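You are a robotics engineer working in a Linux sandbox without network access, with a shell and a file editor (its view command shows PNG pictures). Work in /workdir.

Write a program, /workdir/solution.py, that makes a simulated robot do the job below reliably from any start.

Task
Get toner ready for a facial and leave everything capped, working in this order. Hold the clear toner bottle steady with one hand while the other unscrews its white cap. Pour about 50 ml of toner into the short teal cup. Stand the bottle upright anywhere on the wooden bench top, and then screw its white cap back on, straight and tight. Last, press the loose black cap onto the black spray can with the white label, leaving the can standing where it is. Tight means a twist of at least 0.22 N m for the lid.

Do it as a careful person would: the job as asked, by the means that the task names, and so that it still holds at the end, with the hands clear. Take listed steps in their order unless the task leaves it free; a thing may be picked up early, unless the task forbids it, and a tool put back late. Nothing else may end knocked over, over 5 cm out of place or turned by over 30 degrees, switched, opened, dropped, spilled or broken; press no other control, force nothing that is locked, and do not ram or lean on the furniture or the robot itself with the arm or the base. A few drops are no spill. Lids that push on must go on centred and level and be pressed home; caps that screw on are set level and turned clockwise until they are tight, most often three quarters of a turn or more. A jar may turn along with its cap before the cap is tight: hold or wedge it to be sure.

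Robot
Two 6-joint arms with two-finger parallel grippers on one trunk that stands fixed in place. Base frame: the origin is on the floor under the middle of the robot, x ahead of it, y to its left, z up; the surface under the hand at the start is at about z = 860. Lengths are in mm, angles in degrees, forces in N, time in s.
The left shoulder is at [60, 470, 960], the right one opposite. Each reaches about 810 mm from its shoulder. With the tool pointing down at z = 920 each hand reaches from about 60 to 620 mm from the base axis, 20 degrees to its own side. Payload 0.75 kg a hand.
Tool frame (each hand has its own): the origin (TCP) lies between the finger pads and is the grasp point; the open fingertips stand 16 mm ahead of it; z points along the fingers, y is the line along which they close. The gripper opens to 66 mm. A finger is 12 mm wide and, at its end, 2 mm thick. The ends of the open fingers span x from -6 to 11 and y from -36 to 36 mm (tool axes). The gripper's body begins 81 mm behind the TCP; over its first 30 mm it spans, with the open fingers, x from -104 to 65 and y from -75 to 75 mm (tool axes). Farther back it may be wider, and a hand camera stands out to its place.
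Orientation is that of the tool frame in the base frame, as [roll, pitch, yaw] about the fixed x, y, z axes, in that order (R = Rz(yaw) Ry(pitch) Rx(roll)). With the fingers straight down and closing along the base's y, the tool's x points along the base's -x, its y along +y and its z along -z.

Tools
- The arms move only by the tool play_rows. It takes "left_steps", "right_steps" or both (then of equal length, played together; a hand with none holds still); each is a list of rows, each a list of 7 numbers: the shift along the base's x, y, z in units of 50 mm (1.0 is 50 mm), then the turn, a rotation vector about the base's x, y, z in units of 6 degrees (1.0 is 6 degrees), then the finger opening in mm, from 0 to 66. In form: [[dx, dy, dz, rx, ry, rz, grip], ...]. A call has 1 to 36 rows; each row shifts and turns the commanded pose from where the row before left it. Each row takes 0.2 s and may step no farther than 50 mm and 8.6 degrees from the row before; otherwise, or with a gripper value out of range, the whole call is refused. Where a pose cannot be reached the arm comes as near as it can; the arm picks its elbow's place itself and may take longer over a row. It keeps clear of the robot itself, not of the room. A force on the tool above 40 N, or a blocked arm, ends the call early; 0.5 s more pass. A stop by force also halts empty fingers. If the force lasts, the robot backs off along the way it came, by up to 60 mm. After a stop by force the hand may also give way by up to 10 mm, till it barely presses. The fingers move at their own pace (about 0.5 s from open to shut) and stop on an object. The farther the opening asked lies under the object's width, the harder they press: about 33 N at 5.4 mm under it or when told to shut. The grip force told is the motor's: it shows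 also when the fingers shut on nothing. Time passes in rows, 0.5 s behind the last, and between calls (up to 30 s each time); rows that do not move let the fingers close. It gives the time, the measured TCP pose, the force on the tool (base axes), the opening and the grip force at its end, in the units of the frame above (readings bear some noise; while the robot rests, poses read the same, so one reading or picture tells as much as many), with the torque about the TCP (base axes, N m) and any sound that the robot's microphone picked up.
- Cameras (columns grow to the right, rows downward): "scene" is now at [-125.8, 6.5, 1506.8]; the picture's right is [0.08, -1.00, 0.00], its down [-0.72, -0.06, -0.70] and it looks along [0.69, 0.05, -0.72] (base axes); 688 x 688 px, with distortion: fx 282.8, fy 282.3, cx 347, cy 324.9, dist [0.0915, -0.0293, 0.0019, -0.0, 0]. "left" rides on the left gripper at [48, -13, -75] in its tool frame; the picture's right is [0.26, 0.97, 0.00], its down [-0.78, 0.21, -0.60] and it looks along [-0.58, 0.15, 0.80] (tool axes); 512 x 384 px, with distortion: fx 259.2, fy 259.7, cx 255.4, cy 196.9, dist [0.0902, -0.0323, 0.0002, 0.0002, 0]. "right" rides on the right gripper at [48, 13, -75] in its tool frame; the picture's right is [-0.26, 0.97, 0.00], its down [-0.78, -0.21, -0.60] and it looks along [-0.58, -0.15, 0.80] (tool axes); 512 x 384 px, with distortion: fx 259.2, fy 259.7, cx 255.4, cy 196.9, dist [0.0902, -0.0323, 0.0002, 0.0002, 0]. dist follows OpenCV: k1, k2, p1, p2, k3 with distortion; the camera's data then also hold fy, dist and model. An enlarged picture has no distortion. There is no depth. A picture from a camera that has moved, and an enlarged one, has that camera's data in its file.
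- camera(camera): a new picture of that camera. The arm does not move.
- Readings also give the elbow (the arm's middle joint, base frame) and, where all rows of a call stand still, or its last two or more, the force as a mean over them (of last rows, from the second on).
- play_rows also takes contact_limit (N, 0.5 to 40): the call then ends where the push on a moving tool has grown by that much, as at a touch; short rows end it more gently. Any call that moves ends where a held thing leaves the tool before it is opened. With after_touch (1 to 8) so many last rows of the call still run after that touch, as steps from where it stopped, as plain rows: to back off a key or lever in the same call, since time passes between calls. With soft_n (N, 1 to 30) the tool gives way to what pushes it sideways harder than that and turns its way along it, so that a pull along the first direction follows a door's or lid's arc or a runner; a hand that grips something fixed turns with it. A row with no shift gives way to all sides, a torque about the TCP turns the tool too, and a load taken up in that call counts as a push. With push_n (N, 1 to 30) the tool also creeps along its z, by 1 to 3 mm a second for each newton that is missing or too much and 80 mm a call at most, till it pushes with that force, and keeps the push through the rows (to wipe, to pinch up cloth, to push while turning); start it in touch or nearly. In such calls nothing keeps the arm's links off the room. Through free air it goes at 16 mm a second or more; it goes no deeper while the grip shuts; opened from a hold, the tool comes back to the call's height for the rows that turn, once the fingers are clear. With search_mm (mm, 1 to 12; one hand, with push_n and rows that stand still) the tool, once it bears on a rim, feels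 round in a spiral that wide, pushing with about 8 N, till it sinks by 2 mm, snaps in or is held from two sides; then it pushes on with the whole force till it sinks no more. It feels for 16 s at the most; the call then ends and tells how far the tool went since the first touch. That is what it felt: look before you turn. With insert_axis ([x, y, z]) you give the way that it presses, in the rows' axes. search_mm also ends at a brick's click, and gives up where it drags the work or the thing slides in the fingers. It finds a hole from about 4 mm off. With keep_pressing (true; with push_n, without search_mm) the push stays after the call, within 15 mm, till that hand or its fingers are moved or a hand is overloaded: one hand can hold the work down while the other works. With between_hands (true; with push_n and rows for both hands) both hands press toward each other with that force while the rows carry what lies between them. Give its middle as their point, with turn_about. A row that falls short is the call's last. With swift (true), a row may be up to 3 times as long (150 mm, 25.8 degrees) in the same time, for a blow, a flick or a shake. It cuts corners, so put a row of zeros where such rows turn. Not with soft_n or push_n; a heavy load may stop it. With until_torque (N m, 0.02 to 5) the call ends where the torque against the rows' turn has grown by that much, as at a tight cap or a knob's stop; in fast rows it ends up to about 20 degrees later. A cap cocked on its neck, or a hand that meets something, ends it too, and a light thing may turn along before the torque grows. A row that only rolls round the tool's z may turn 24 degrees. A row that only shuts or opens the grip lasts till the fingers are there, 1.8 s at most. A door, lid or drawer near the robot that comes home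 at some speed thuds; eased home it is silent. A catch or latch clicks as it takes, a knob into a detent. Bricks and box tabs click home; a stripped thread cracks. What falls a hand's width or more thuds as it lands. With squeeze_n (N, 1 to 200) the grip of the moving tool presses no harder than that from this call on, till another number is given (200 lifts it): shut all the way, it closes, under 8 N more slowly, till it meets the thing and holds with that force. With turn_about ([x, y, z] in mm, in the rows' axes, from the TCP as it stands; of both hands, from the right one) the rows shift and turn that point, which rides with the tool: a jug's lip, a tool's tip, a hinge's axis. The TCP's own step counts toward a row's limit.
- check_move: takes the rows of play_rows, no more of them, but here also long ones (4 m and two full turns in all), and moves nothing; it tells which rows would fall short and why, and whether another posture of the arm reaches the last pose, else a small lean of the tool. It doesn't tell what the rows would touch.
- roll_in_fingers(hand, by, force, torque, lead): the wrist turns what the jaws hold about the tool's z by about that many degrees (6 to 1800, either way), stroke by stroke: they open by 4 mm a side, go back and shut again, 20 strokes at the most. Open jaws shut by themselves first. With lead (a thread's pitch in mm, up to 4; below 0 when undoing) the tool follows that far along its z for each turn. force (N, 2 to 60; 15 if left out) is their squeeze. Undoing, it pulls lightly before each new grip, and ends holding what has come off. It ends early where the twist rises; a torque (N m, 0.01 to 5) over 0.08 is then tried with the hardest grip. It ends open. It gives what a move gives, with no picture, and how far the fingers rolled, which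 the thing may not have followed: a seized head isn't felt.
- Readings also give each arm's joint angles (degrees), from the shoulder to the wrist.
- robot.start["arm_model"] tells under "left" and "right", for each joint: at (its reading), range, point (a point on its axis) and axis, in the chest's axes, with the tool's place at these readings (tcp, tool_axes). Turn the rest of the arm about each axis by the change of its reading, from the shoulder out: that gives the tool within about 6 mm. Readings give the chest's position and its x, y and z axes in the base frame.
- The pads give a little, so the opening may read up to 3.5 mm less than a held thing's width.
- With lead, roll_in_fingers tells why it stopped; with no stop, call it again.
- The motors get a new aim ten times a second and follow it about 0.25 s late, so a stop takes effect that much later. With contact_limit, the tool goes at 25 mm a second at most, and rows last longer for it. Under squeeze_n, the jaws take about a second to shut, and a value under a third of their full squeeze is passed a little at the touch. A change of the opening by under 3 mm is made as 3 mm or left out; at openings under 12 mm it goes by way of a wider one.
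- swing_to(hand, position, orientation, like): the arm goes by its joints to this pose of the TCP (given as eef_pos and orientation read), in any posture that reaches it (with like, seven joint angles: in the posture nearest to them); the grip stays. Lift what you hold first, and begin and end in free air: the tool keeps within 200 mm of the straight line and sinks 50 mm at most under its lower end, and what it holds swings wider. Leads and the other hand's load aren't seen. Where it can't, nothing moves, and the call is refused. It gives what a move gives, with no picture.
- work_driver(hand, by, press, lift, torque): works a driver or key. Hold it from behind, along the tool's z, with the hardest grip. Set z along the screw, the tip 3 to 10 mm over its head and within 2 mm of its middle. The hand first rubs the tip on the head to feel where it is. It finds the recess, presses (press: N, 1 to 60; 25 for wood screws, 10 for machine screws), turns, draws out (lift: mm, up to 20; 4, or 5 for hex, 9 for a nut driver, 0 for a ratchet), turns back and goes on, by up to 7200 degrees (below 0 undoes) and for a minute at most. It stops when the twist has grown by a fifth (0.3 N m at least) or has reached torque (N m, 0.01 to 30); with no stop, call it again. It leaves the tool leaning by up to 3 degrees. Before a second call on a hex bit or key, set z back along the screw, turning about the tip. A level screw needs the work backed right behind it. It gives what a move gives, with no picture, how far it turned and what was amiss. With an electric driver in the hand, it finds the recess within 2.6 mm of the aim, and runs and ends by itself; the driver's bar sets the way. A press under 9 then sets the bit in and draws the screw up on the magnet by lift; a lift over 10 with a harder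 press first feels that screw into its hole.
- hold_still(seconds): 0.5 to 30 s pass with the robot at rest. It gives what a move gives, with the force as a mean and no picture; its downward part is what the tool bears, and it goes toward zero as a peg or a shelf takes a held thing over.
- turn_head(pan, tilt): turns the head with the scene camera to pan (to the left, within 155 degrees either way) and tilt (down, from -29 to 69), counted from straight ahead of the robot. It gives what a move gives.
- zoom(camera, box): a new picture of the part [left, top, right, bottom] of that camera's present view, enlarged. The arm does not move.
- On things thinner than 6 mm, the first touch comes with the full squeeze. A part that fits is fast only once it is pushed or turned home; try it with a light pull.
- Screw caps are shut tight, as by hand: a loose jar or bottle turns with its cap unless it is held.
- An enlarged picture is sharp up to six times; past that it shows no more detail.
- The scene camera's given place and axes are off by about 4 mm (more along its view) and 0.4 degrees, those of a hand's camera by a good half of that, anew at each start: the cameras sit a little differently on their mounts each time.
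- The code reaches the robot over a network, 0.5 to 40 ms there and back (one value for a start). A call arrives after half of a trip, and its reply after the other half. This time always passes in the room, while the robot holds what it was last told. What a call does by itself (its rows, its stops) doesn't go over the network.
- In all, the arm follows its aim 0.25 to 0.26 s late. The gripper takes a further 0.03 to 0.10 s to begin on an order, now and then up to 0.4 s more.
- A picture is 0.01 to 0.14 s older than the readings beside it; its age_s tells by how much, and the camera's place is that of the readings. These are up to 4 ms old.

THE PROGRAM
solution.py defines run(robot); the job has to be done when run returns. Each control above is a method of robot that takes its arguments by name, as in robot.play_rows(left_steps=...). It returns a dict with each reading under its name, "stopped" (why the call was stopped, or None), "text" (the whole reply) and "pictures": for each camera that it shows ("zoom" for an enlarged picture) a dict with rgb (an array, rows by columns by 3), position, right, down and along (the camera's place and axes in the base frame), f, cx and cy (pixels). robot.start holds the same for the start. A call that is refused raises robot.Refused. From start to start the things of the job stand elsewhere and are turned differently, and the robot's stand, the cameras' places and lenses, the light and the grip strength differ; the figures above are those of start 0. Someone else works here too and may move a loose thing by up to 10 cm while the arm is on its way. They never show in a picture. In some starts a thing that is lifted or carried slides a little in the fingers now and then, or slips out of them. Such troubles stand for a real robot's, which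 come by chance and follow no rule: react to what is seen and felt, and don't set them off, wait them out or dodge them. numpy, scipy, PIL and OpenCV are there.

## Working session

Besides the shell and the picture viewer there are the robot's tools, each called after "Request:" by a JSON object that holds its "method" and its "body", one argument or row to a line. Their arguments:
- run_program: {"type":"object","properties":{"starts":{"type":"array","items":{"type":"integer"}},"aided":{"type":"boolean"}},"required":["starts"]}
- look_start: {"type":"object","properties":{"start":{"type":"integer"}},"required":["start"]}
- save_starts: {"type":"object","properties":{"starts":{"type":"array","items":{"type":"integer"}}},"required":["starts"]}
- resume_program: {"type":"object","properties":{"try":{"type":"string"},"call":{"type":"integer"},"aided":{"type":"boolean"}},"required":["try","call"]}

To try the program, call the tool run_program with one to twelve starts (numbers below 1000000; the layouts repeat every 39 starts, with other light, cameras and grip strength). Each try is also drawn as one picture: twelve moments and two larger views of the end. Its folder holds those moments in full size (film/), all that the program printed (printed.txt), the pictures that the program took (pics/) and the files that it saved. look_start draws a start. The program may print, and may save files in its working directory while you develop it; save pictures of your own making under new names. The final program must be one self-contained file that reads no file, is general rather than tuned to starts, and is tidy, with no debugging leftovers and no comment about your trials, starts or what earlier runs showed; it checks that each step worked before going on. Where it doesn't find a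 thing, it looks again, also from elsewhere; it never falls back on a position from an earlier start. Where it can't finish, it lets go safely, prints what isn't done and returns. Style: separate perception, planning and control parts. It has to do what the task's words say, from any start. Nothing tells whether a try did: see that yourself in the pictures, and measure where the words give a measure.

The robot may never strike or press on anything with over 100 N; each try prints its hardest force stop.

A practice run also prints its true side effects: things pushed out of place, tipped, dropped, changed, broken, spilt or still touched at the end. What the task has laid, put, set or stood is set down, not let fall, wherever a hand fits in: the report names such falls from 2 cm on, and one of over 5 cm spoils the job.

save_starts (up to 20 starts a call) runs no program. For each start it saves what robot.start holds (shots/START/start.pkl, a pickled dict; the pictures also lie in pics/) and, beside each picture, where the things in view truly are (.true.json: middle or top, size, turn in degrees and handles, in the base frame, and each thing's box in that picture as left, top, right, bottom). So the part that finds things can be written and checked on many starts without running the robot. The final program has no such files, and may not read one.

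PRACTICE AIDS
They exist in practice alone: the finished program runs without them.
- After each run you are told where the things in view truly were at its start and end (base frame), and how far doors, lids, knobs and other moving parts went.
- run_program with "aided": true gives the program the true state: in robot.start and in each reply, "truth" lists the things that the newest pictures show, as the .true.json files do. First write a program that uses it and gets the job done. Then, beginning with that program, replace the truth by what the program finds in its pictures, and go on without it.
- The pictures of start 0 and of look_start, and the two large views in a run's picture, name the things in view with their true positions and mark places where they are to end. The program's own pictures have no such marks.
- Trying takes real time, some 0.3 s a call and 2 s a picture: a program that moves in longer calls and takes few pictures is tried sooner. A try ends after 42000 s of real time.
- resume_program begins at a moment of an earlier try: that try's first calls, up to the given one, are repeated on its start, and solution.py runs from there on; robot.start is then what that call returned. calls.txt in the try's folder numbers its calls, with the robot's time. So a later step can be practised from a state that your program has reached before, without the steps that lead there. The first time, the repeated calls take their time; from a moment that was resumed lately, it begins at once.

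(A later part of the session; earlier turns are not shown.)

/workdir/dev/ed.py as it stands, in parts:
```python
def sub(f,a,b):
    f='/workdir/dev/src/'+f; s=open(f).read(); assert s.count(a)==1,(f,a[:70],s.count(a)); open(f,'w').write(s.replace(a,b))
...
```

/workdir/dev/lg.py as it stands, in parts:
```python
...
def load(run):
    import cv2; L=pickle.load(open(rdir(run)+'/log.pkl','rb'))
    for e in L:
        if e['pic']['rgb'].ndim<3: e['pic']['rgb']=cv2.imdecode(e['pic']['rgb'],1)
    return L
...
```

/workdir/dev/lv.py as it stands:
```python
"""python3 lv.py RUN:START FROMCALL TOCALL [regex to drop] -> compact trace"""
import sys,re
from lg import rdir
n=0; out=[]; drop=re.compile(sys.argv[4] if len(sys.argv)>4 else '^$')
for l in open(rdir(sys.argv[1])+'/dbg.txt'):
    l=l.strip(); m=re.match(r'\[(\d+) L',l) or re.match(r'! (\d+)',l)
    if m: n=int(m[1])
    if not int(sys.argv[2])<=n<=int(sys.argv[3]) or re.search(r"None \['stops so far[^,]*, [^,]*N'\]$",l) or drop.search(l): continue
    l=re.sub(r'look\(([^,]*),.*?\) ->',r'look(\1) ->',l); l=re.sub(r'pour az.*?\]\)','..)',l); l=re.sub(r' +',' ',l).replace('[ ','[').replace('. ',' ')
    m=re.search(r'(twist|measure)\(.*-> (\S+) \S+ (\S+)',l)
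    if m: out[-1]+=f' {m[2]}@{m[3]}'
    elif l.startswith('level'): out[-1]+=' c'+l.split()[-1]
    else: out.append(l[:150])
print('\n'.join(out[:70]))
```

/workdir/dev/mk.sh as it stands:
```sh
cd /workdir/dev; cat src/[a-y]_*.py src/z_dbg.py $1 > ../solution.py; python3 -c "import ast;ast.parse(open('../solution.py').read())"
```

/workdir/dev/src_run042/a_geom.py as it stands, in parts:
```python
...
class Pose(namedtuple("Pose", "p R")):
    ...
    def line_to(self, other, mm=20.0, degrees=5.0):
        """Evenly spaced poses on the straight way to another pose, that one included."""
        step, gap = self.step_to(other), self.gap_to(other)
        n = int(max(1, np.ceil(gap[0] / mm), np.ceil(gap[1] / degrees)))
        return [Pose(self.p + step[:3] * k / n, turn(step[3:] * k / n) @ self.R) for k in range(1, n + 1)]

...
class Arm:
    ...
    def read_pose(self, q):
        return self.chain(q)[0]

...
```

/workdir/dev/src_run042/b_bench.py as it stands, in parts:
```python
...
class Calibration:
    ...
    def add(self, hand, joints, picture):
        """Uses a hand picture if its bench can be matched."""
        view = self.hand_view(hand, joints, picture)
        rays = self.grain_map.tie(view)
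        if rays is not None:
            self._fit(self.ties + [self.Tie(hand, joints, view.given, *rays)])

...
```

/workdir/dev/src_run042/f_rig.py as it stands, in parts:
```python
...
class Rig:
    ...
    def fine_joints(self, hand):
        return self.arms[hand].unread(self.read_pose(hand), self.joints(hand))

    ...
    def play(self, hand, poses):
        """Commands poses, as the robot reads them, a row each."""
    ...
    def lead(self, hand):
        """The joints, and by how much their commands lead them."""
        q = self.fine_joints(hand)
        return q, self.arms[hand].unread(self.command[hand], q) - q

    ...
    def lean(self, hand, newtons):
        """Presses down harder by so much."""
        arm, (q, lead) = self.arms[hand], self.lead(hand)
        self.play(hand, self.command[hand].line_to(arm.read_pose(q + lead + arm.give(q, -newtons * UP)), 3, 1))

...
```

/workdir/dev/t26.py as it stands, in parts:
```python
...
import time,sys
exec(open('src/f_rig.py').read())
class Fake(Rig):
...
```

```bash
cd /workdir/dev; sed -n 1,140p src/a_geom.py; sed -n '/^class View/,$p' src/a_geom.py
```

```text
"""Toner for a facial: uncap the bottle, pour 50 ml, recap it, then cap the spray can.

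Parts: geometry, perception, planning, control, and the job itself.
Lengths are in mm, angles in degrees, and all poses are in the robot's base frame.
"""
from collections import namedtuple
from contextlib import suppress

import cv2
import numpy as np
from scipy import ndimage
from scipy.optimize import brentq, least_squares
from scipy.spatial.transform import Rotation

BENCH_Z = 860.0
UP = np.array([0.0, 0.0, 1.0])
HANDS = ("left", "right")
OTHER = {"left": "right", "right": "left"}
OPEN, SHUT = 66.0, 0.0


class Trouble(Exception):
    """A step did not work out."""


class Stopped(Trouble):
    """The robot ended a motion early."""


# ======================================================================================
# Geometry
# ======================================================================================

def unit(v):
    v = np.asarray(v, float)
    return v / np.linalg.norm(v, axis=-1, keepdims=True)


def turn(vector):
    """Rotation matrix of a rotation vector in degrees."""
    return cv2.Rodrigues(np.radians(np.asarray(vector, float)))[0]


def turn_vector(matrix):
    return Rotation.from_matrix(matrix).as_rotvec(degrees=True)


def turn_between(a, b):
    """The smallest rotation that takes direction a to direction b."""
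    axis = np.cross(a, b)
    return turn(axis / (np.linalg.norm(axis) + 1e-12) * angle_between(a, b))


def angle_between(a, b):
    return np.degrees(np.arctan2(np.linalg.norm(np.cross(a, b)), np.dot(a, b)))


def about_y(angle):
    c, s = np.cos(np.radians(angle)), np.sin(np.radians(angle))
    return np.array([[c, 0, s], [0, 1, 0], [-s, 0, c]])


def about_z(angle):
    c, s = np.cos(np.radians(angle)), np.sin(np.radians(angle))
    return np.array([[c, -s, 0], [s, c, 0], [0, 0, 1]])


def heading(v):
    return np.degrees(np.arctan2(v[1], v[0]))


def on_bench(xy, height=0.0):
    return np.array([xy[0], xy[1], BENCH_Z + height])


def box_distance(excess):
    """Signed distance from a box, given how far a point exceeds it along each axis."""
    return np.linalg.norm(np.maximum(excess, 0), axis=-1) + np.minimum(excess.max(-1), 0)


def tool_axes(azimuth, pitch, roll=0.0):
    """Tool frame that points along `azimuth` and `pitch` below level; its fingers close level at roll 0."""
    return about_z(azimuth) @ about_y(90 + pitch) @ about_z(roll)


class Pose(namedtuple("Pose", "p R")):
    """A frame: origin p, and its axes as the columns of R."""

    def __matmul__(self, other):
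        return Pose(self.p + self.R @ other.p, self.R @ other.R)

    def inverse(self):
        return Pose(-self.R.T @ self.p, self.R.T)

    def apply(self, points):
        return self.p + np.asarray(points, float) @ self.R.T

    def shifted(self, shift):
        return Pose(self.p + shift, self.R)

    def turned(self, rotation, pivot):
        return Pose(pivot + rotation @ (self.p - pivot), rotation @ self.R)

    def step_to(self, other):
        """Shift and rotation vector that lead to another pose."""
        return np.r_[other.p - self.p, turn_vector(other.R @ self.R.T)]

    def gap_to(self, other):
        step = self.step_to(other)
        return np.linalg.norm(step[:3]), np.linalg.norm(step[3:])

    def line_to(self, other, mm=20.0, degrees=5.0):
        """Evenly spaced poses on the straight way to another pose, that one included."""
        step, gap = self.step_to(other), self.gap_to(other)
        n = int(max(1, np.ceil(gap[0] / mm), np.ceil(gap[1] / degrees)))
        return [Pose(self.p + step[:3] * k / n, turn(step[3:] * k / n) @ self.R) for k in range(1, n + 1)]

    @property
    def axis(self):
        return self.R[:, 2]

    @property
    def azimuth(self):
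        """Where a tool with level jaws points, seen from above."""
        return heading(self.R[:, 1]) - 90


def small_motion(x):
    return Pose(np.asarray(x[:3], float), turn(x[3:6]))


def standing(xy, height=0.0, azimuth=0.0):
    return Pose(on_bench(xy, height), about_z(azimuth))


def joint_line(a, b, step):
    """Evenly spaced joint readings from a to b, b included."""
    return list(np.linspace(a, b, int(np.abs(b - a).max() / step) + 2)[1:])


class View:
    """A picture and the pose of its camera (x right, y down, z along)."""

    def __init__(self, picture, pose=None):
        self.picture = picture
        self.rgb = picture["rgb"]
        self.size = np.array(self.rgb.shape[1::-1])
        self.focal = np.array([picture["f"], picture.get("fy", picture["f"])])
        self.centre = np.array([picture["cx"], picture["cy"]])
        self.dist = np.array(picture.get("dist", np.zeros(5)), float)
        u, _, vt = np.linalg.svd(np.column_stack([picture["right"], picture["down"], picture["along"]]))
        self.given = Pose(np.array(picture["position"], float), u @ vt)
        self.pose = self.given if pose is None else pose

    def at(self, pose):
        return View(self.picture, pose)

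    def project(self, points):
        d = (np.asarray(points, float) - self.pose.p) @ self.pose.R
        depth = np.maximum(d[..., 2], 1e-3)
        x, y = d[..., 0] / depth, d[..., 1] / depth
        k1, k2, p1, p2 = self.dist[:4]
        r2 = np.minimum(x * x + y * y, 3.0)
        gain = 1 + r2 * (k1 + r2 * k2)
        bent = [x * gain + 2 * p1 * x * y + p2 * (r2 + 2 * x * x), y * gain + p1 * (r2 + 2 * y * y) + 2 * p2 * x * y]
        return np.stack(bent, -1) * self.focal + self.centre

    def inside(self, pixels, border=1.0):
        return np.all((pixels > border) & (pixels < self.size - 1 - border), axis=-1)

    def rays(self, pixels):
        pixels = np.asarray(pixels, float)
        matrix = np.array([[self.focal[0], 0, self.centre[0]], [0, self.focal[1], self.centre[1]], [0, 0, 1]])
        flat = cv2.undistortPoints(pixels.reshape(-1, 1, 2), matrix, self.dist).reshape(pixels.shape)
        return unit(np.concatenate([flat, np.ones(pixels.shape[:-1] + (1,))], -1) @ self.pose.R.T)

    def sample(self, points, image=None):
        """The image's values at a 2-d array of points in space, and which of them lie in the picture."""
        pixels = np.clip(self.project(points), -1e4, 1e4).astype(np.float32)
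        values = cv2.remap(self.rgb if image is None else image, pixels[..., 0], pixels[..., 1], cv2.INTER_LINEAR)
        return values, self.inside(pixels)


def meet_level(origin, rays, z):
    return origin + rays * ((z - origin[2]) / rays[..., 2:])
```

```bash
cd /workdir/dev; cat src/b_bench.py; cat > unused.py <<'E'
import ast,re,glob
src=''.join(open(f).read() for f in sorted(glob.glob('/workdir/dev/src/[a-y]_*.py')))
tree=ast.parse(src); names=set()
for n in ast.walk(tree):
    if isinstance(n,(ast.FunctionDef,ast.ClassDef)): names.add(n.name)
    elif isinstance(n,ast.Name) and isinstance(n.ctx,ast.Store): names.add(n.id)
    elif isinstance(n,ast.Attribute) and isinstance(n.ctx,ast.Store): names.add(n.attr)
    elif isinstance(n,ast.arg): names.add(n.arg)
    elif isinstance(n,ast.alias): names.add(n.asname or n.name)
print('once:',[k for k in sorted(names) if len(re.findall(r'\b'+k+r'\b',src))<2])
for f in ast.walk(tree):
    if isinstance(f,ast.FunctionDef):
        st={n.id for n in ast.walk(f) if isinstance(n,ast.Name) and isinstance(n.ctx,ast.Store)}|{a.arg for a in f.args.args}
        ld={n.id for n in ast.walk(f) if isinstance(n,ast.Name) and isinstance(n.ctx,ast.Load)}
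        if st-ld-{'_','self'}: print(f.name,st-ld-{'_','self'})
print('longest',max(map(len,src.split('\n'))),sum(len(l)>130 for l in src.split('\n')))
E
python3 unused.py
```

```text
# ======================================================================================
# Perception: the bench top as a map, and calibration of arms and cameras against it
# ======================================================================================

def blur(image, sigma):
    return cv2.GaussianBlur(image, (0, 0), sigma)


def square(n):
    return np.ones((n, n), np.uint8)


def log_colour(rgb, sigma=1.0):
    """Red over green, green over blue, and brightness, all as logarithms."""
    log = np.log(blur(rgb.astype(np.float32), sigma) + 6)
    return np.stack([log[..., 0] - log[..., 1], log[..., 1] - log[..., 2], log.mean(-1)], -1)


def wood_colour(colour, valid=True):
    """The log colour of the bench in this picture, or None if it shows no bench."""
    likely = valid & (np.abs(colour[..., 0] - 0.27) < 0.19) & (np.abs(colour[..., 1] - 0.4) < 0.3) & (colour[..., 2] > 3.9)
    return np.median(colour[likely], 0) if likely.sum() > 500 else None


def wood_mask(rgb, valid=True):
    colour = log_colour(rgb)
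    wood = wood_colour(colour, valid)
    if wood is None:
        return np.zeros(rgb.shape[:2], bool)
    mask = valid & np.all(np.abs(colour - wood) < [0.075, 0.13, 0.75], axis=-1)
    return cv2.morphologyEx(mask.astype(np.uint8), cv2.MORPH_CLOSE, square(3)) > 0


def wood_grain(rgb, valid):
    """The grain of a flattened picture, freed of light and shade, and where there is any."""
    mask = cv2.erode(wood_mask(rgb, valid).astype(np.uint8), square(7)).astype(np.float32)
    grey = np.log(rgb.astype(np.float32).mean(-1) + 6) * mask

    def smooth(image, sigma):
        return blur(image, sigma) / (blur(mask, sigma) + 1e-4)

    detail = (smooth(grey, 1.1) - smooth(grey, 5)) * mask
    return np.clip(detail / np.sqrt(smooth(detail ** 2, 12) + 2e-5), -2.5, 2.5), mask > 0


class GrainMap:
    """The bench's grain at 1 mm a cell, as the scene camera sees it from its given pose."""

    def __init__(self, views):
        x, y = np.meshgrid(np.arange(230, 720.0), np.arange(-480, 720.0), indexing="ij")
        self.points = np.stack([x, y, np.full_like(x, BENCH_Z)], -1)
        self.eye = views[0].given.p
        layers = [wood_grain(*view.at(view.given).sample(self.points, blur(view.rgb, 0.6))) for view in views]
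        count = np.sum([mask for _, mask in layers], 0)
        self.mask = count > 0
        self.grain = (np.sum([grain for grain, _ in layers], 0) / np.maximum(count, 1)).astype(np.float32)
        self.slopes = np.dstack([self.grain, *np.gradient(self.grain)])

    def _flatten(self, view):
        rgb, valid = view.sample(self.points)
        rays = self.points - view.pose.p
        distance = np.linalg.norm(rays, axis=-1)
        sharp = distance ** 2 < -3.5 * rays[..., 2] * view.focal[0]
        return wood_grain(rgb, valid & sharp & (rays @ view.pose.axis > 0.5 * distance))

    def _match_patches(self, view, search, twists, half=36):
        """Pairs of bench points: where the view puts a patch of grain, and where the map has it."""
        grain, mask = self._flatten(view)
        padded = np.pad(self.grain, search + half)
        cover = cv2.blur(mask.astype(np.float32), (2 * half, 2 * half), borderType=cv2.BORDER_CONSTANT)
        cells = np.argwhere(cover[::24, ::24] > 0.55) * 24
        pairs = []
        for i, j in cells[::max(1, len(cells) // 45)]:
            window = padded[i:i + 2 * (search + half), j:j + 2 * (search + half)]
            peaks = []
            for twist in twists:
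                warp = cv2.getRotationMatrix2D((float(j), float(i)), twist, 1)
                warp[:, 2] += (half - j, half - i)
                patch = cv2.warpAffine(grain, warp, (2 * half, 2 * half))
                _, best, _, (column, row) = cv2.minMaxLoc(cv2.matchTemplate(window, patch, cv2.TM_CCORR))
                peaks.append((best / (patch ** 2).sum(), row - search, column - search))
            pairs.append([self.points[i, j], self.points[i, j] + [*max(peaks)[1:], 0]])
        return np.array(pairs).reshape(-1, 2, 3)

    def _align_patches(self, view, search, twists, tolerance):
        pairs = self._match_patches(view, search, twists)
        if len(pairs) < 5:
            return None
        seen, mapped = pairs[:, 0], pairs[:, 1]
        affine, good = cv2.estimateAffine2D(seen[:, :2].copy(), mapped[:, :2].copy(), ransacReprojThreshold=tolerance)
        if affine is None:
            return None

        def misfit(x):
            hits = meet_level(view.pose.p + x[:3], (seen - view.pose.p) @ turn(x[3:]).T, BENCH_Z)
            return (hits - mapped)[:, :2] * [1, 0.4]

        good, x = good[:, 0] > 0, np.zeros(6)
        for _ in range(2):
            if good.sum() < 5:
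                return None
            x = least_squares(lambda x: np.r_[misfit(x)[good].ravel(), x / [15, 15, 15, 4, 4, 4]], x, loss="soft_l1").x
            good = np.linalg.norm(misfit(x), axis=1) < 0.6 * tolerance
        return view.at(Pose(view.pose.p + x[:3], turn(x[3:]) @ view.pose.R))

    def _align_pixels(self, view):
        """Gauss-Newton on the grain itself. Gives the view, its correlation and the bench points used."""
        grain, mask = self._flatten(view)
        mask = cv2.erode((mask & self.mask).astype(np.uint8), square(3))[::2, ::2] > 0
        count = mask.sum() // 100 * 100
        if count < 3500:
            return view, 0.0, None
        values = grain[::2, ::2][mask][:count]
        rays = self.points[::2, ::2][mask][:count] - view.pose.p
        origin, rotation = view.pose.p, np.eye(3)
        for _ in range(15):
            hits = meet_level(origin, rays @ rotation.T, BENCH_Z)
            cells = (hits - self.points[0, 0]).astype(np.float32).reshape(-1, 100, 3)
            found = cv2.remap(self.slopes, cells[..., 1], cells[..., 0], cv2.INTER_LINEAR).reshape(-1, 3)
            arms = hits - origin
            slope = np.c_[found[:, 1:], -(found[:, 1:] * arms[:, :2]).sum(1) / arms[:, 2]]
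            jacobian = np.c_[slope, np.radians(np.cross(arms, slope))]
            misfit = values - found[:, 0]
            weighted = jacobian / (1 + (misfit[:, None] / 0.8) ** 2)
            step = 1.5 * np.linalg.solve(weighted.T @ jacobian + np.eye(6), weighted.T @ misfit)
            origin, rotation = origin + step[:3], turn(step[3:]) @ rotation
            if np.abs(step).max() < 0.01:
                break
        return view.at(Pose(origin, rotation @ view.pose.R)), np.corrcoef(values, found[:, 0])[0, 1], hits

    def tie(self, view):
        """Rays to the same bench points from a hand camera (its own axes) and from the scene camera."""
        for search, twists, tolerance in ((70, np.arange(-10, 10.1, 2.5), 6), (14, [0], 3)):
            view = self._align_patches(view, search, twists, tolerance)
            if view is None:
                return None
        for _ in range(2):
            view, correlation, hits = self._align_pixels(view)
        if correlation < 0.55:
            return None
        hits = hits[np.linspace(0, len(hits) - 1, 41).astype(int)]
        return (hits - view.pose.p) @ view.pose.R, hits - self.eye


class Calibration:
    """Finds the errors of both arms and all cameras from hand pictures tied to the grain map."""

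    Tie = namedtuple("Tie", "hand joints given hand_rays scene_rays")
    SCENE_SPREAD = np.r_[[4.0] * 3, [0.4] * 3]

    def __init__(self, arms):
        self.arms = arms
        self.scene_error = np.zeros(6)
        self.grain_map = None
        self.ties = []

    def scene_view(self, picture):
        view = View(picture)
        return view.at(Pose(view.given.p + self.scene_error[:3], turn(self.scene_error[3:]) @ view.given.R))

    def hand_view(self, hand, joints, picture):
        view = View(picture)
        return view.at(self.arms[hand].camera_pose(joints, view.given))

    def add(self, hand, joints, picture):
        """Uses a hand picture if its bench can be matched."""
        view = self.hand_view(hand, joints, picture)
        rays = self.grain_map.tie(view)
        if rays is not None:
            self._fit(self.ties + [self.Tie(hand, joints, view.given, *rays)])

    def weed(self):
        """Drops pictures that were matched to the wrong grain: those without which the others agree."""
        for _ in range(3):
            if any(self.misfit(tie, self.scene_error, self.arms[tie.hand].error).std() > 0.9 for tie in self.ties):
                self._fit(min([self.ties[:k] + self.ties[k + 1:] for k in range(len(self.ties))], key=self._fit))

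    def count(self, hand):
        return sum(tie.hand == hand for tie in self.ties)

    def misfit(self, tie, scene_error, arm_error):
        camera = self.arms[tie.hand].camera_pose(tie.joints, tie.given, arm_error)
        by_hand = meet_level(camera.p, tie.hand_rays @ camera.R.T, BENCH_Z)
        by_scene = meet_level(self.grain_map.eye + scene_error[:3], tie.scene_rays @ turn(scene_error[3:]).T, BENCH_Z)
        return (by_hand - by_scene)[:, :2].ravel()

    def _fit(self, ties):
        """Adopts these ties and the errors that explain them best; gives what is left unexplained."""
        spread = np.r_[self.SCENE_SPREAD, Arm.ERROR_SPREAD, Arm.ERROR_SPREAD]
        parts = {"left": slice(6, 24), "right": slice(24, 42)}

        def residuals(x):
            return np.concatenate([self.misfit(tie, x[:6], x[parts[tie.hand]]) / 1.5 for tie in ties] + [x / spread])

        fit = least_squares(residuals, np.r_[self.scene_error, self.arms["left"].error, self.arms["right"].error],
                            x_scale=spread, max_nfev=6)
        self.ties, self.scene_error = ties, fit.x[:6]
        for hand in HANDS:
            self.arms[hand].error = fit.x[parts[hand]]
        return fit.cost


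once: ['__matmul__', 'brentq']
relax {'lead'}
longest 138 8
```

```bash
cd /workdir/dev; sed -i 's/from scipy.optimize import brentq, least_squares/from scipy.optimize import least_squares/' src/a_geom.py; python3 - <<'E'
from ed import *
sub('f_rig.py','''        arm, (q, lead) = self.arms[hand], self.lead(hand)
        self.play(hand, self.command[hand].line_to(arm.read_pose(q + np.mean''','''        arm, q = self.arms[hand], self.fine_joints(hand)
        self.play(hand, self.command[hand].line_to(arm.read_pose(q + np.mean''')
E
cat > t64.py <<'E'
import glob,pickle,numpy as np,sys
n=0
for f in sorted(glob.glob('/workdir/runs/*/log.pkl')):
    if int(f.split('/')[3][:3])<int(sys.argv[1]): continue
    L=pickle.load(open(f,'rb')); last={}; n+=1; held=set()
    for i,e in enumerate(L):
        if not isinstance(e,dict) or 'loads' not in e: break
        for l in e['loads'].values():
            if l: held.add({'toner bottle':'toner bottle','open bottle':'toner bottle','white cap':'lid','black cap':'deodorant can cap'}[l[0]])
        if 'toner bottle' in held: held.add('lid')
        for t in e['truth'] or []:
            if 'centre' not in t: continue
            k=t['name']; c=np.array(t['centre'])
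            if k in last and k not in held and np.linalg.norm((c-last[k][1])[:2])>12 and k not in('lid','toner bottle','deodorant can cap') or k in last and k not in held and np.linalg.norm((c-last[k][1])[:2])>12 and abs(c[2]-last[k][1][2])<2:
                if sum(1 for x in e['truth'] if x['name']==k)==1: print(f.split('/')[3],k,last[k][0],i,e['tag'],last[k][1],c)
            last[k]=(i,c)
print(n)
E
python3 t64.py 29 | head -40 | cut -c1-170
```

```text
029_start0 toothbrush 9 16 37:survey [730. 592. 868.] [670. 582. 868.]
029_start0 battery 40 41 92:steady_bottle/set_down/look [650. 201. 885.] [650. 169. 885.]
029_start0 battery 42 43 94:uncap/steady_bottle/look [650. 201. 885.] [650. 169. 885.]
029_start0 battery 44 45 96:steady_bottle/take/look [650. 201. 885.] [650. 169. 885.]
029_start0 battery 118 119 266:steady_bottle/set_down/check_grip [650. 201. 885.] [650. 169. 885.]
029_start0 battery 128 129 286:recap/take/look [650. 201. 885.] [650. 169. 885.]
029_start0 battery 130 131 289:recap/take/look [650. 201. 885.] [650. 169. 885.]
029_start0 battery 135 136 301:recap/seat_lid/check_grip [650. 201. 885.] [650. 169. 885.]
030_start1 battery 10 12 25:survey [700. 251. 885.] [700. 315. 885.]
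030_start1 battery 15 16 37:survey [700. 283. 885.] [700. 315. 885.]
030_start1 battery 35 36 91:steady_bottle/set_down/doubtful [700. 283. 885.] [700. 219. 885.]
030_start1 battery 78 80 222:pour/check_grip [700. 251. 885.] [700. 315. 885.]
030_start10 battery 35 44 111:uncap/unscrew/look [650. 315. 885.] [650. 219. 885.]
030_start11 battery 12 13 28:survey [650. 365. 885.] [650. 269. 885.]
030_start11 battery 35 42 93:steady_bottle/take/doubtful [650. 365. 885.] [650. 269. 885.]
030_start11 battery 147 154 413:cap_can/take/doubtful [650. 333. 885.] [650. 269. 885.]
030_start2 toothbrush 136 137 312:set_down/find/find_by_hand [730. 642. 868.] [670. 632. 868.]
030_start2 toothbrush 159 177 381:take/find/find_by_hand [730. 642. 868.] [670. 632. 868.]
030_start2 battery 295 296 725:cap_can/look [650. 251. 885.] [650. 219. 885.]
030_start2 battery 300 301 756:cap_can/look [650. 251. 885.] [650. 219. 885.]
030_start2 battery 302 303 761:cap_can/look [650. 251. 885.] [650. 219. 885.]
030_start2 battery 307 308 787:cap_can/look [650. 251. 885.] [650. 219. 885.]
030_start2 battery 309 310 792:cap_can/look [650. 251. 885.] [650. 219. 885.]
030_start3 battery 35 36 83:steady_bottle/set_down/doubtful [650. 315. 885.] [650. 219. 885.]
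030_start3 battery 38 39 89:steady_bottle/set_down/look [650. 251. 885.] [650. 219. 885.]
030_start3 battery 40 41 91:steady_bottle/take/look [650. 251. 885.] [650. 219. 885.]
030_start3 battery 42 43 94:steady_bottle/take/look [650. 251. 885.] [650. 219. 885.]
030_start3 battery 57 58 164:pour/take/look [650. 251. 885.] [650. 219. 885.]
030_start3 toothbrush 82 83 216:let_go/set_down/doubtful [730. 642. 868.] [670. 632. 868.]
030_start3 battery 156 157 367:steady_bottle/take/look [650. 251. 885.] [650. 219. 885.]
030_start4 battery 34 35 84:steady_bottle/set_down/doubtful [650. 315. 885.] [650. 219. 885.]
030_start5 toothbrush 137 138 303:let_go/set_down/doubtful [730. 642. 868.] [670. 632. 868.]
030_start5 toothbrush 155 156 346:steady_bottle/set_down/doubtful [730. 642. 868.] [670. 632. 868.]
030_start6 battery 14 15 34:survey [700. 301. 885.] [700. 269. 885.]
030_start7 battery 35 36 90:steady_bottle/set_down/doubtful [650. 283. 885.] [650. 219. 885.]
030_start7 battery 44 45 105:steady_bottle/take/look [650. 251. 885.] [650. 219. 885.]
030_start7 battery 130 131 301:steady_bottle/set_down/look [650. 251. 885.] [650. 219. 885.]
030_start7 battery 132 133 303:steady_bottle/take/look [650. 251. 885.] [650. 219. 885.]
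030_start7 battery 134 135 306:steady_bottle/take/look [650. 251. 885.] [650. 219. 885.]
030_start8 toothbrush 9 16 37:survey [730. 592. 868.] [670. 582. 868.]
```

```bash
cd /workdir/dev; python3 t64.py 29 | grep -v "battery\|toothbrush" | head -30 | cut -c1-170
```

```text
034_start10 deodorant can cap 61 80 269:uncap/steady_bottle/find_by_hand [ 380. -150.  884.] [ 496. -149.  884.]
042_start23 deodorant can 220 221 531:let_go/set_down/doubtful [480. -15. 958.] [574. -90. 924.]
042_start23 deodorant can 223 224 537:set_down/find/look [574. -91. 924.] [ 692. -393.  924.]
042_start23 blush brush 223 224 537:set_down/find/look [ 639. -194.  874.] [ 701. -435.  874.]
042_start23 powder brush 223 224 537:set_down/find/look [ 640. -276.  874.] [ 667. -449.  874.]
042_start23 face cloth 215 224 537:set_down/find/look [ 633. -442.  863.] [ 634. -503.  868.]
042_start23 wax spatula 223 224 537:set_down/find/look [ 600. -119.  861.] [ 624. -200.  861.]
042_start23 deodorant can 233 234 549:let_go/set_down/doubtful [ 691. -393.  924.] [ 526. -165.  903.]
71
```

```bash
cd /workdir/dev; python3 lv.py 34:10 130 280 "level|look_at" | cut -c1-150 | head -60
```

```text
[164 L51 t220] let_go()
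[164 L51 t220] release(right,18.00)
[169 L51 t233] release(left,66.00)
[173 L51 t242] uncap()
[173 L51 t242] steady_bottle()
L53 look(toner bottle) -> None true[277 -55 69.]
[175 L53 t242] find(toner bottle)
L54 search(toner bottle,(.),([311.2 -79.4 860 ])) -> [278.3 -57.6 0 ]
L55 look(toner bottle) -> [278.1 -57.7 0 ] true[277 -55 69.]
L55 steadying(toner bottle) -> left q[80 19 129 37 -51 -21.] [278.1 -57.7 66 ] az-53
[177 L55 t242] take(toner bottle,.)
L57 look(toner bottle) -> [278.2 -57.6 0 ] true[277 -55 69.]
L57 steadying(toner bottle) -> left q[80 19 129 37 -51 -21.] [278.2 -57.6 66 ] az-53
L59 look(toner bottle) -> [278.2 -57.6 0 ] true[277 -55 69.]
L59 close(left,toner bottle) -> None left [278.3 -57 65.5] F[2.8 -13 -3.5] w46.8 ff32.8
L59 lean(left,5) -> None left [279.1 -56.6 65.3] F[0.3 0.6 1.3] w46.8 ff33.1
[192 L59 t259] unscrew()
L62 close(right,white cap) -> None right [278.4 -57.7 145.5] F[-6.2 -12.5 -5.7] w28.5 ff32.6
L62 close(right,white cap) -> None right [279.4 -57 145.2] F[-4.3 -8.7 0.3] w28.2 ff33.1
L62 close(right,white cap) -> None right [279.5 -57.7 147 ] F[0.6 3.6 0.2] w28.1 ff33.6
L62 lid_comes_off() -> False right [278.4 -57.1 157.9] F[7.5 12.4 18.9] w28.1 ff33.1 left [278.6 -56.4 65.5] F[-1.5 -0.4 2.6] w46.8 ff32.6
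L62 close(right,white cap) -> None right [278.7 -56.6 150.4] F[-2 -1.6 2 ] w28.4 ff33.0
! 236 play_rows stopped in row 11 (right hand): the held thing left the tool; the commanded pose is now the measured one ['stopped in row 11 (right ha
EXC unscrew Stopped('the right arm stopped: stopped in row 11 (right hand): the held thing left the tool; the commanded pose is now the measured one')
EXC uncap Stopped('the right arm stopped: stopped in row 11 (right hand): the held thing left the tool; the commanded pose is now the measured one')
[236 L62 t316] let_go()
[236 L62 t316] release(right,18.00)
[241 L62 t326] release(left,66.00)
[246 L62 t335] uncap()
[246 L62 t335] steady_bottle()
L63 doubtful(.) -> (black cap)
L64 look(black cap) -> None true[496 -149 24.]
[248 L64 t335] find(black cap)
L65 search(black cap,(.),([380.4 -152.3 860 ])) -> [496.2 -151.8 -0 ]
L66 look(black cap) -> [496.2 -151.9 -0 ] true[496 -149 24.]
L67 look(toner bottle) -> None true[343 -82 25.]
[251 L67 t335] find(toner bottle)
L68 search(toner bottle,(.),([272.5 -59.4 860 ])) -> None
L69 look(toner bottle) -> None true[343 -82 25.]
L77 search(toner bottle,.,.) -> None
[261 L77 t335] find_by_hand(toner bottle)
L78 search(toner bottle,(.),([401.6 694.2 860 ]),200) -> None
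L79 search(toner bottle,(.),([679.1 552.4 860 ]),200) -> None
L80 search(toner bottle,(.),([452.3 463.6 860 ]),200) -> None
L81 search(toner bottle,(.),([431.2 -67.6 860 ]),200) -> None
L82 search(toner bottle,(.),([369.2 -34.3 860 ]),200) -> None
L83 search(toner bottle,(.),([472.5 132.4 860 ]),200) -> None
L85 search(toner bottle,(.),([568.8 5.7 860 ]),200) -> None
L86 search(toner bottle,(.),([409 32.2 860 ]),200) -> None
L87 search(toner bottle,(.),([405.1 -695 860 ]),200) -> None
L88 search(toner bottle,(.),([685.2 -554.1 860 ]),200) -> None
L89 search(toner bottle,(.),([455 -462.4 860 ]),200) -> None
L90 search(toner bottle,(.),([431.9 65.8 860 ]),200) -> None
L91 search(toner bottle,(.),([370.3 39.5 860 ]),200) -> None
L92 search(toner bottle,(.),([472.1 -135.7 860 ]),200) -> [314.6 -43.2 0 ]
L94 look(toner bottle) -> [314.1 -42.4 -0 ] true[343 -82 25.]
L94 steadying(toner bottle) -> left q[90 32 102 85 -70 -48.] [314.1 -42.4 66 ] az-19
```

```bash
cd /workdir/dev; sh mk.sh e0.py; python3 unused.py
```

```text
once: ['__matmul__']
longest 138 8
```

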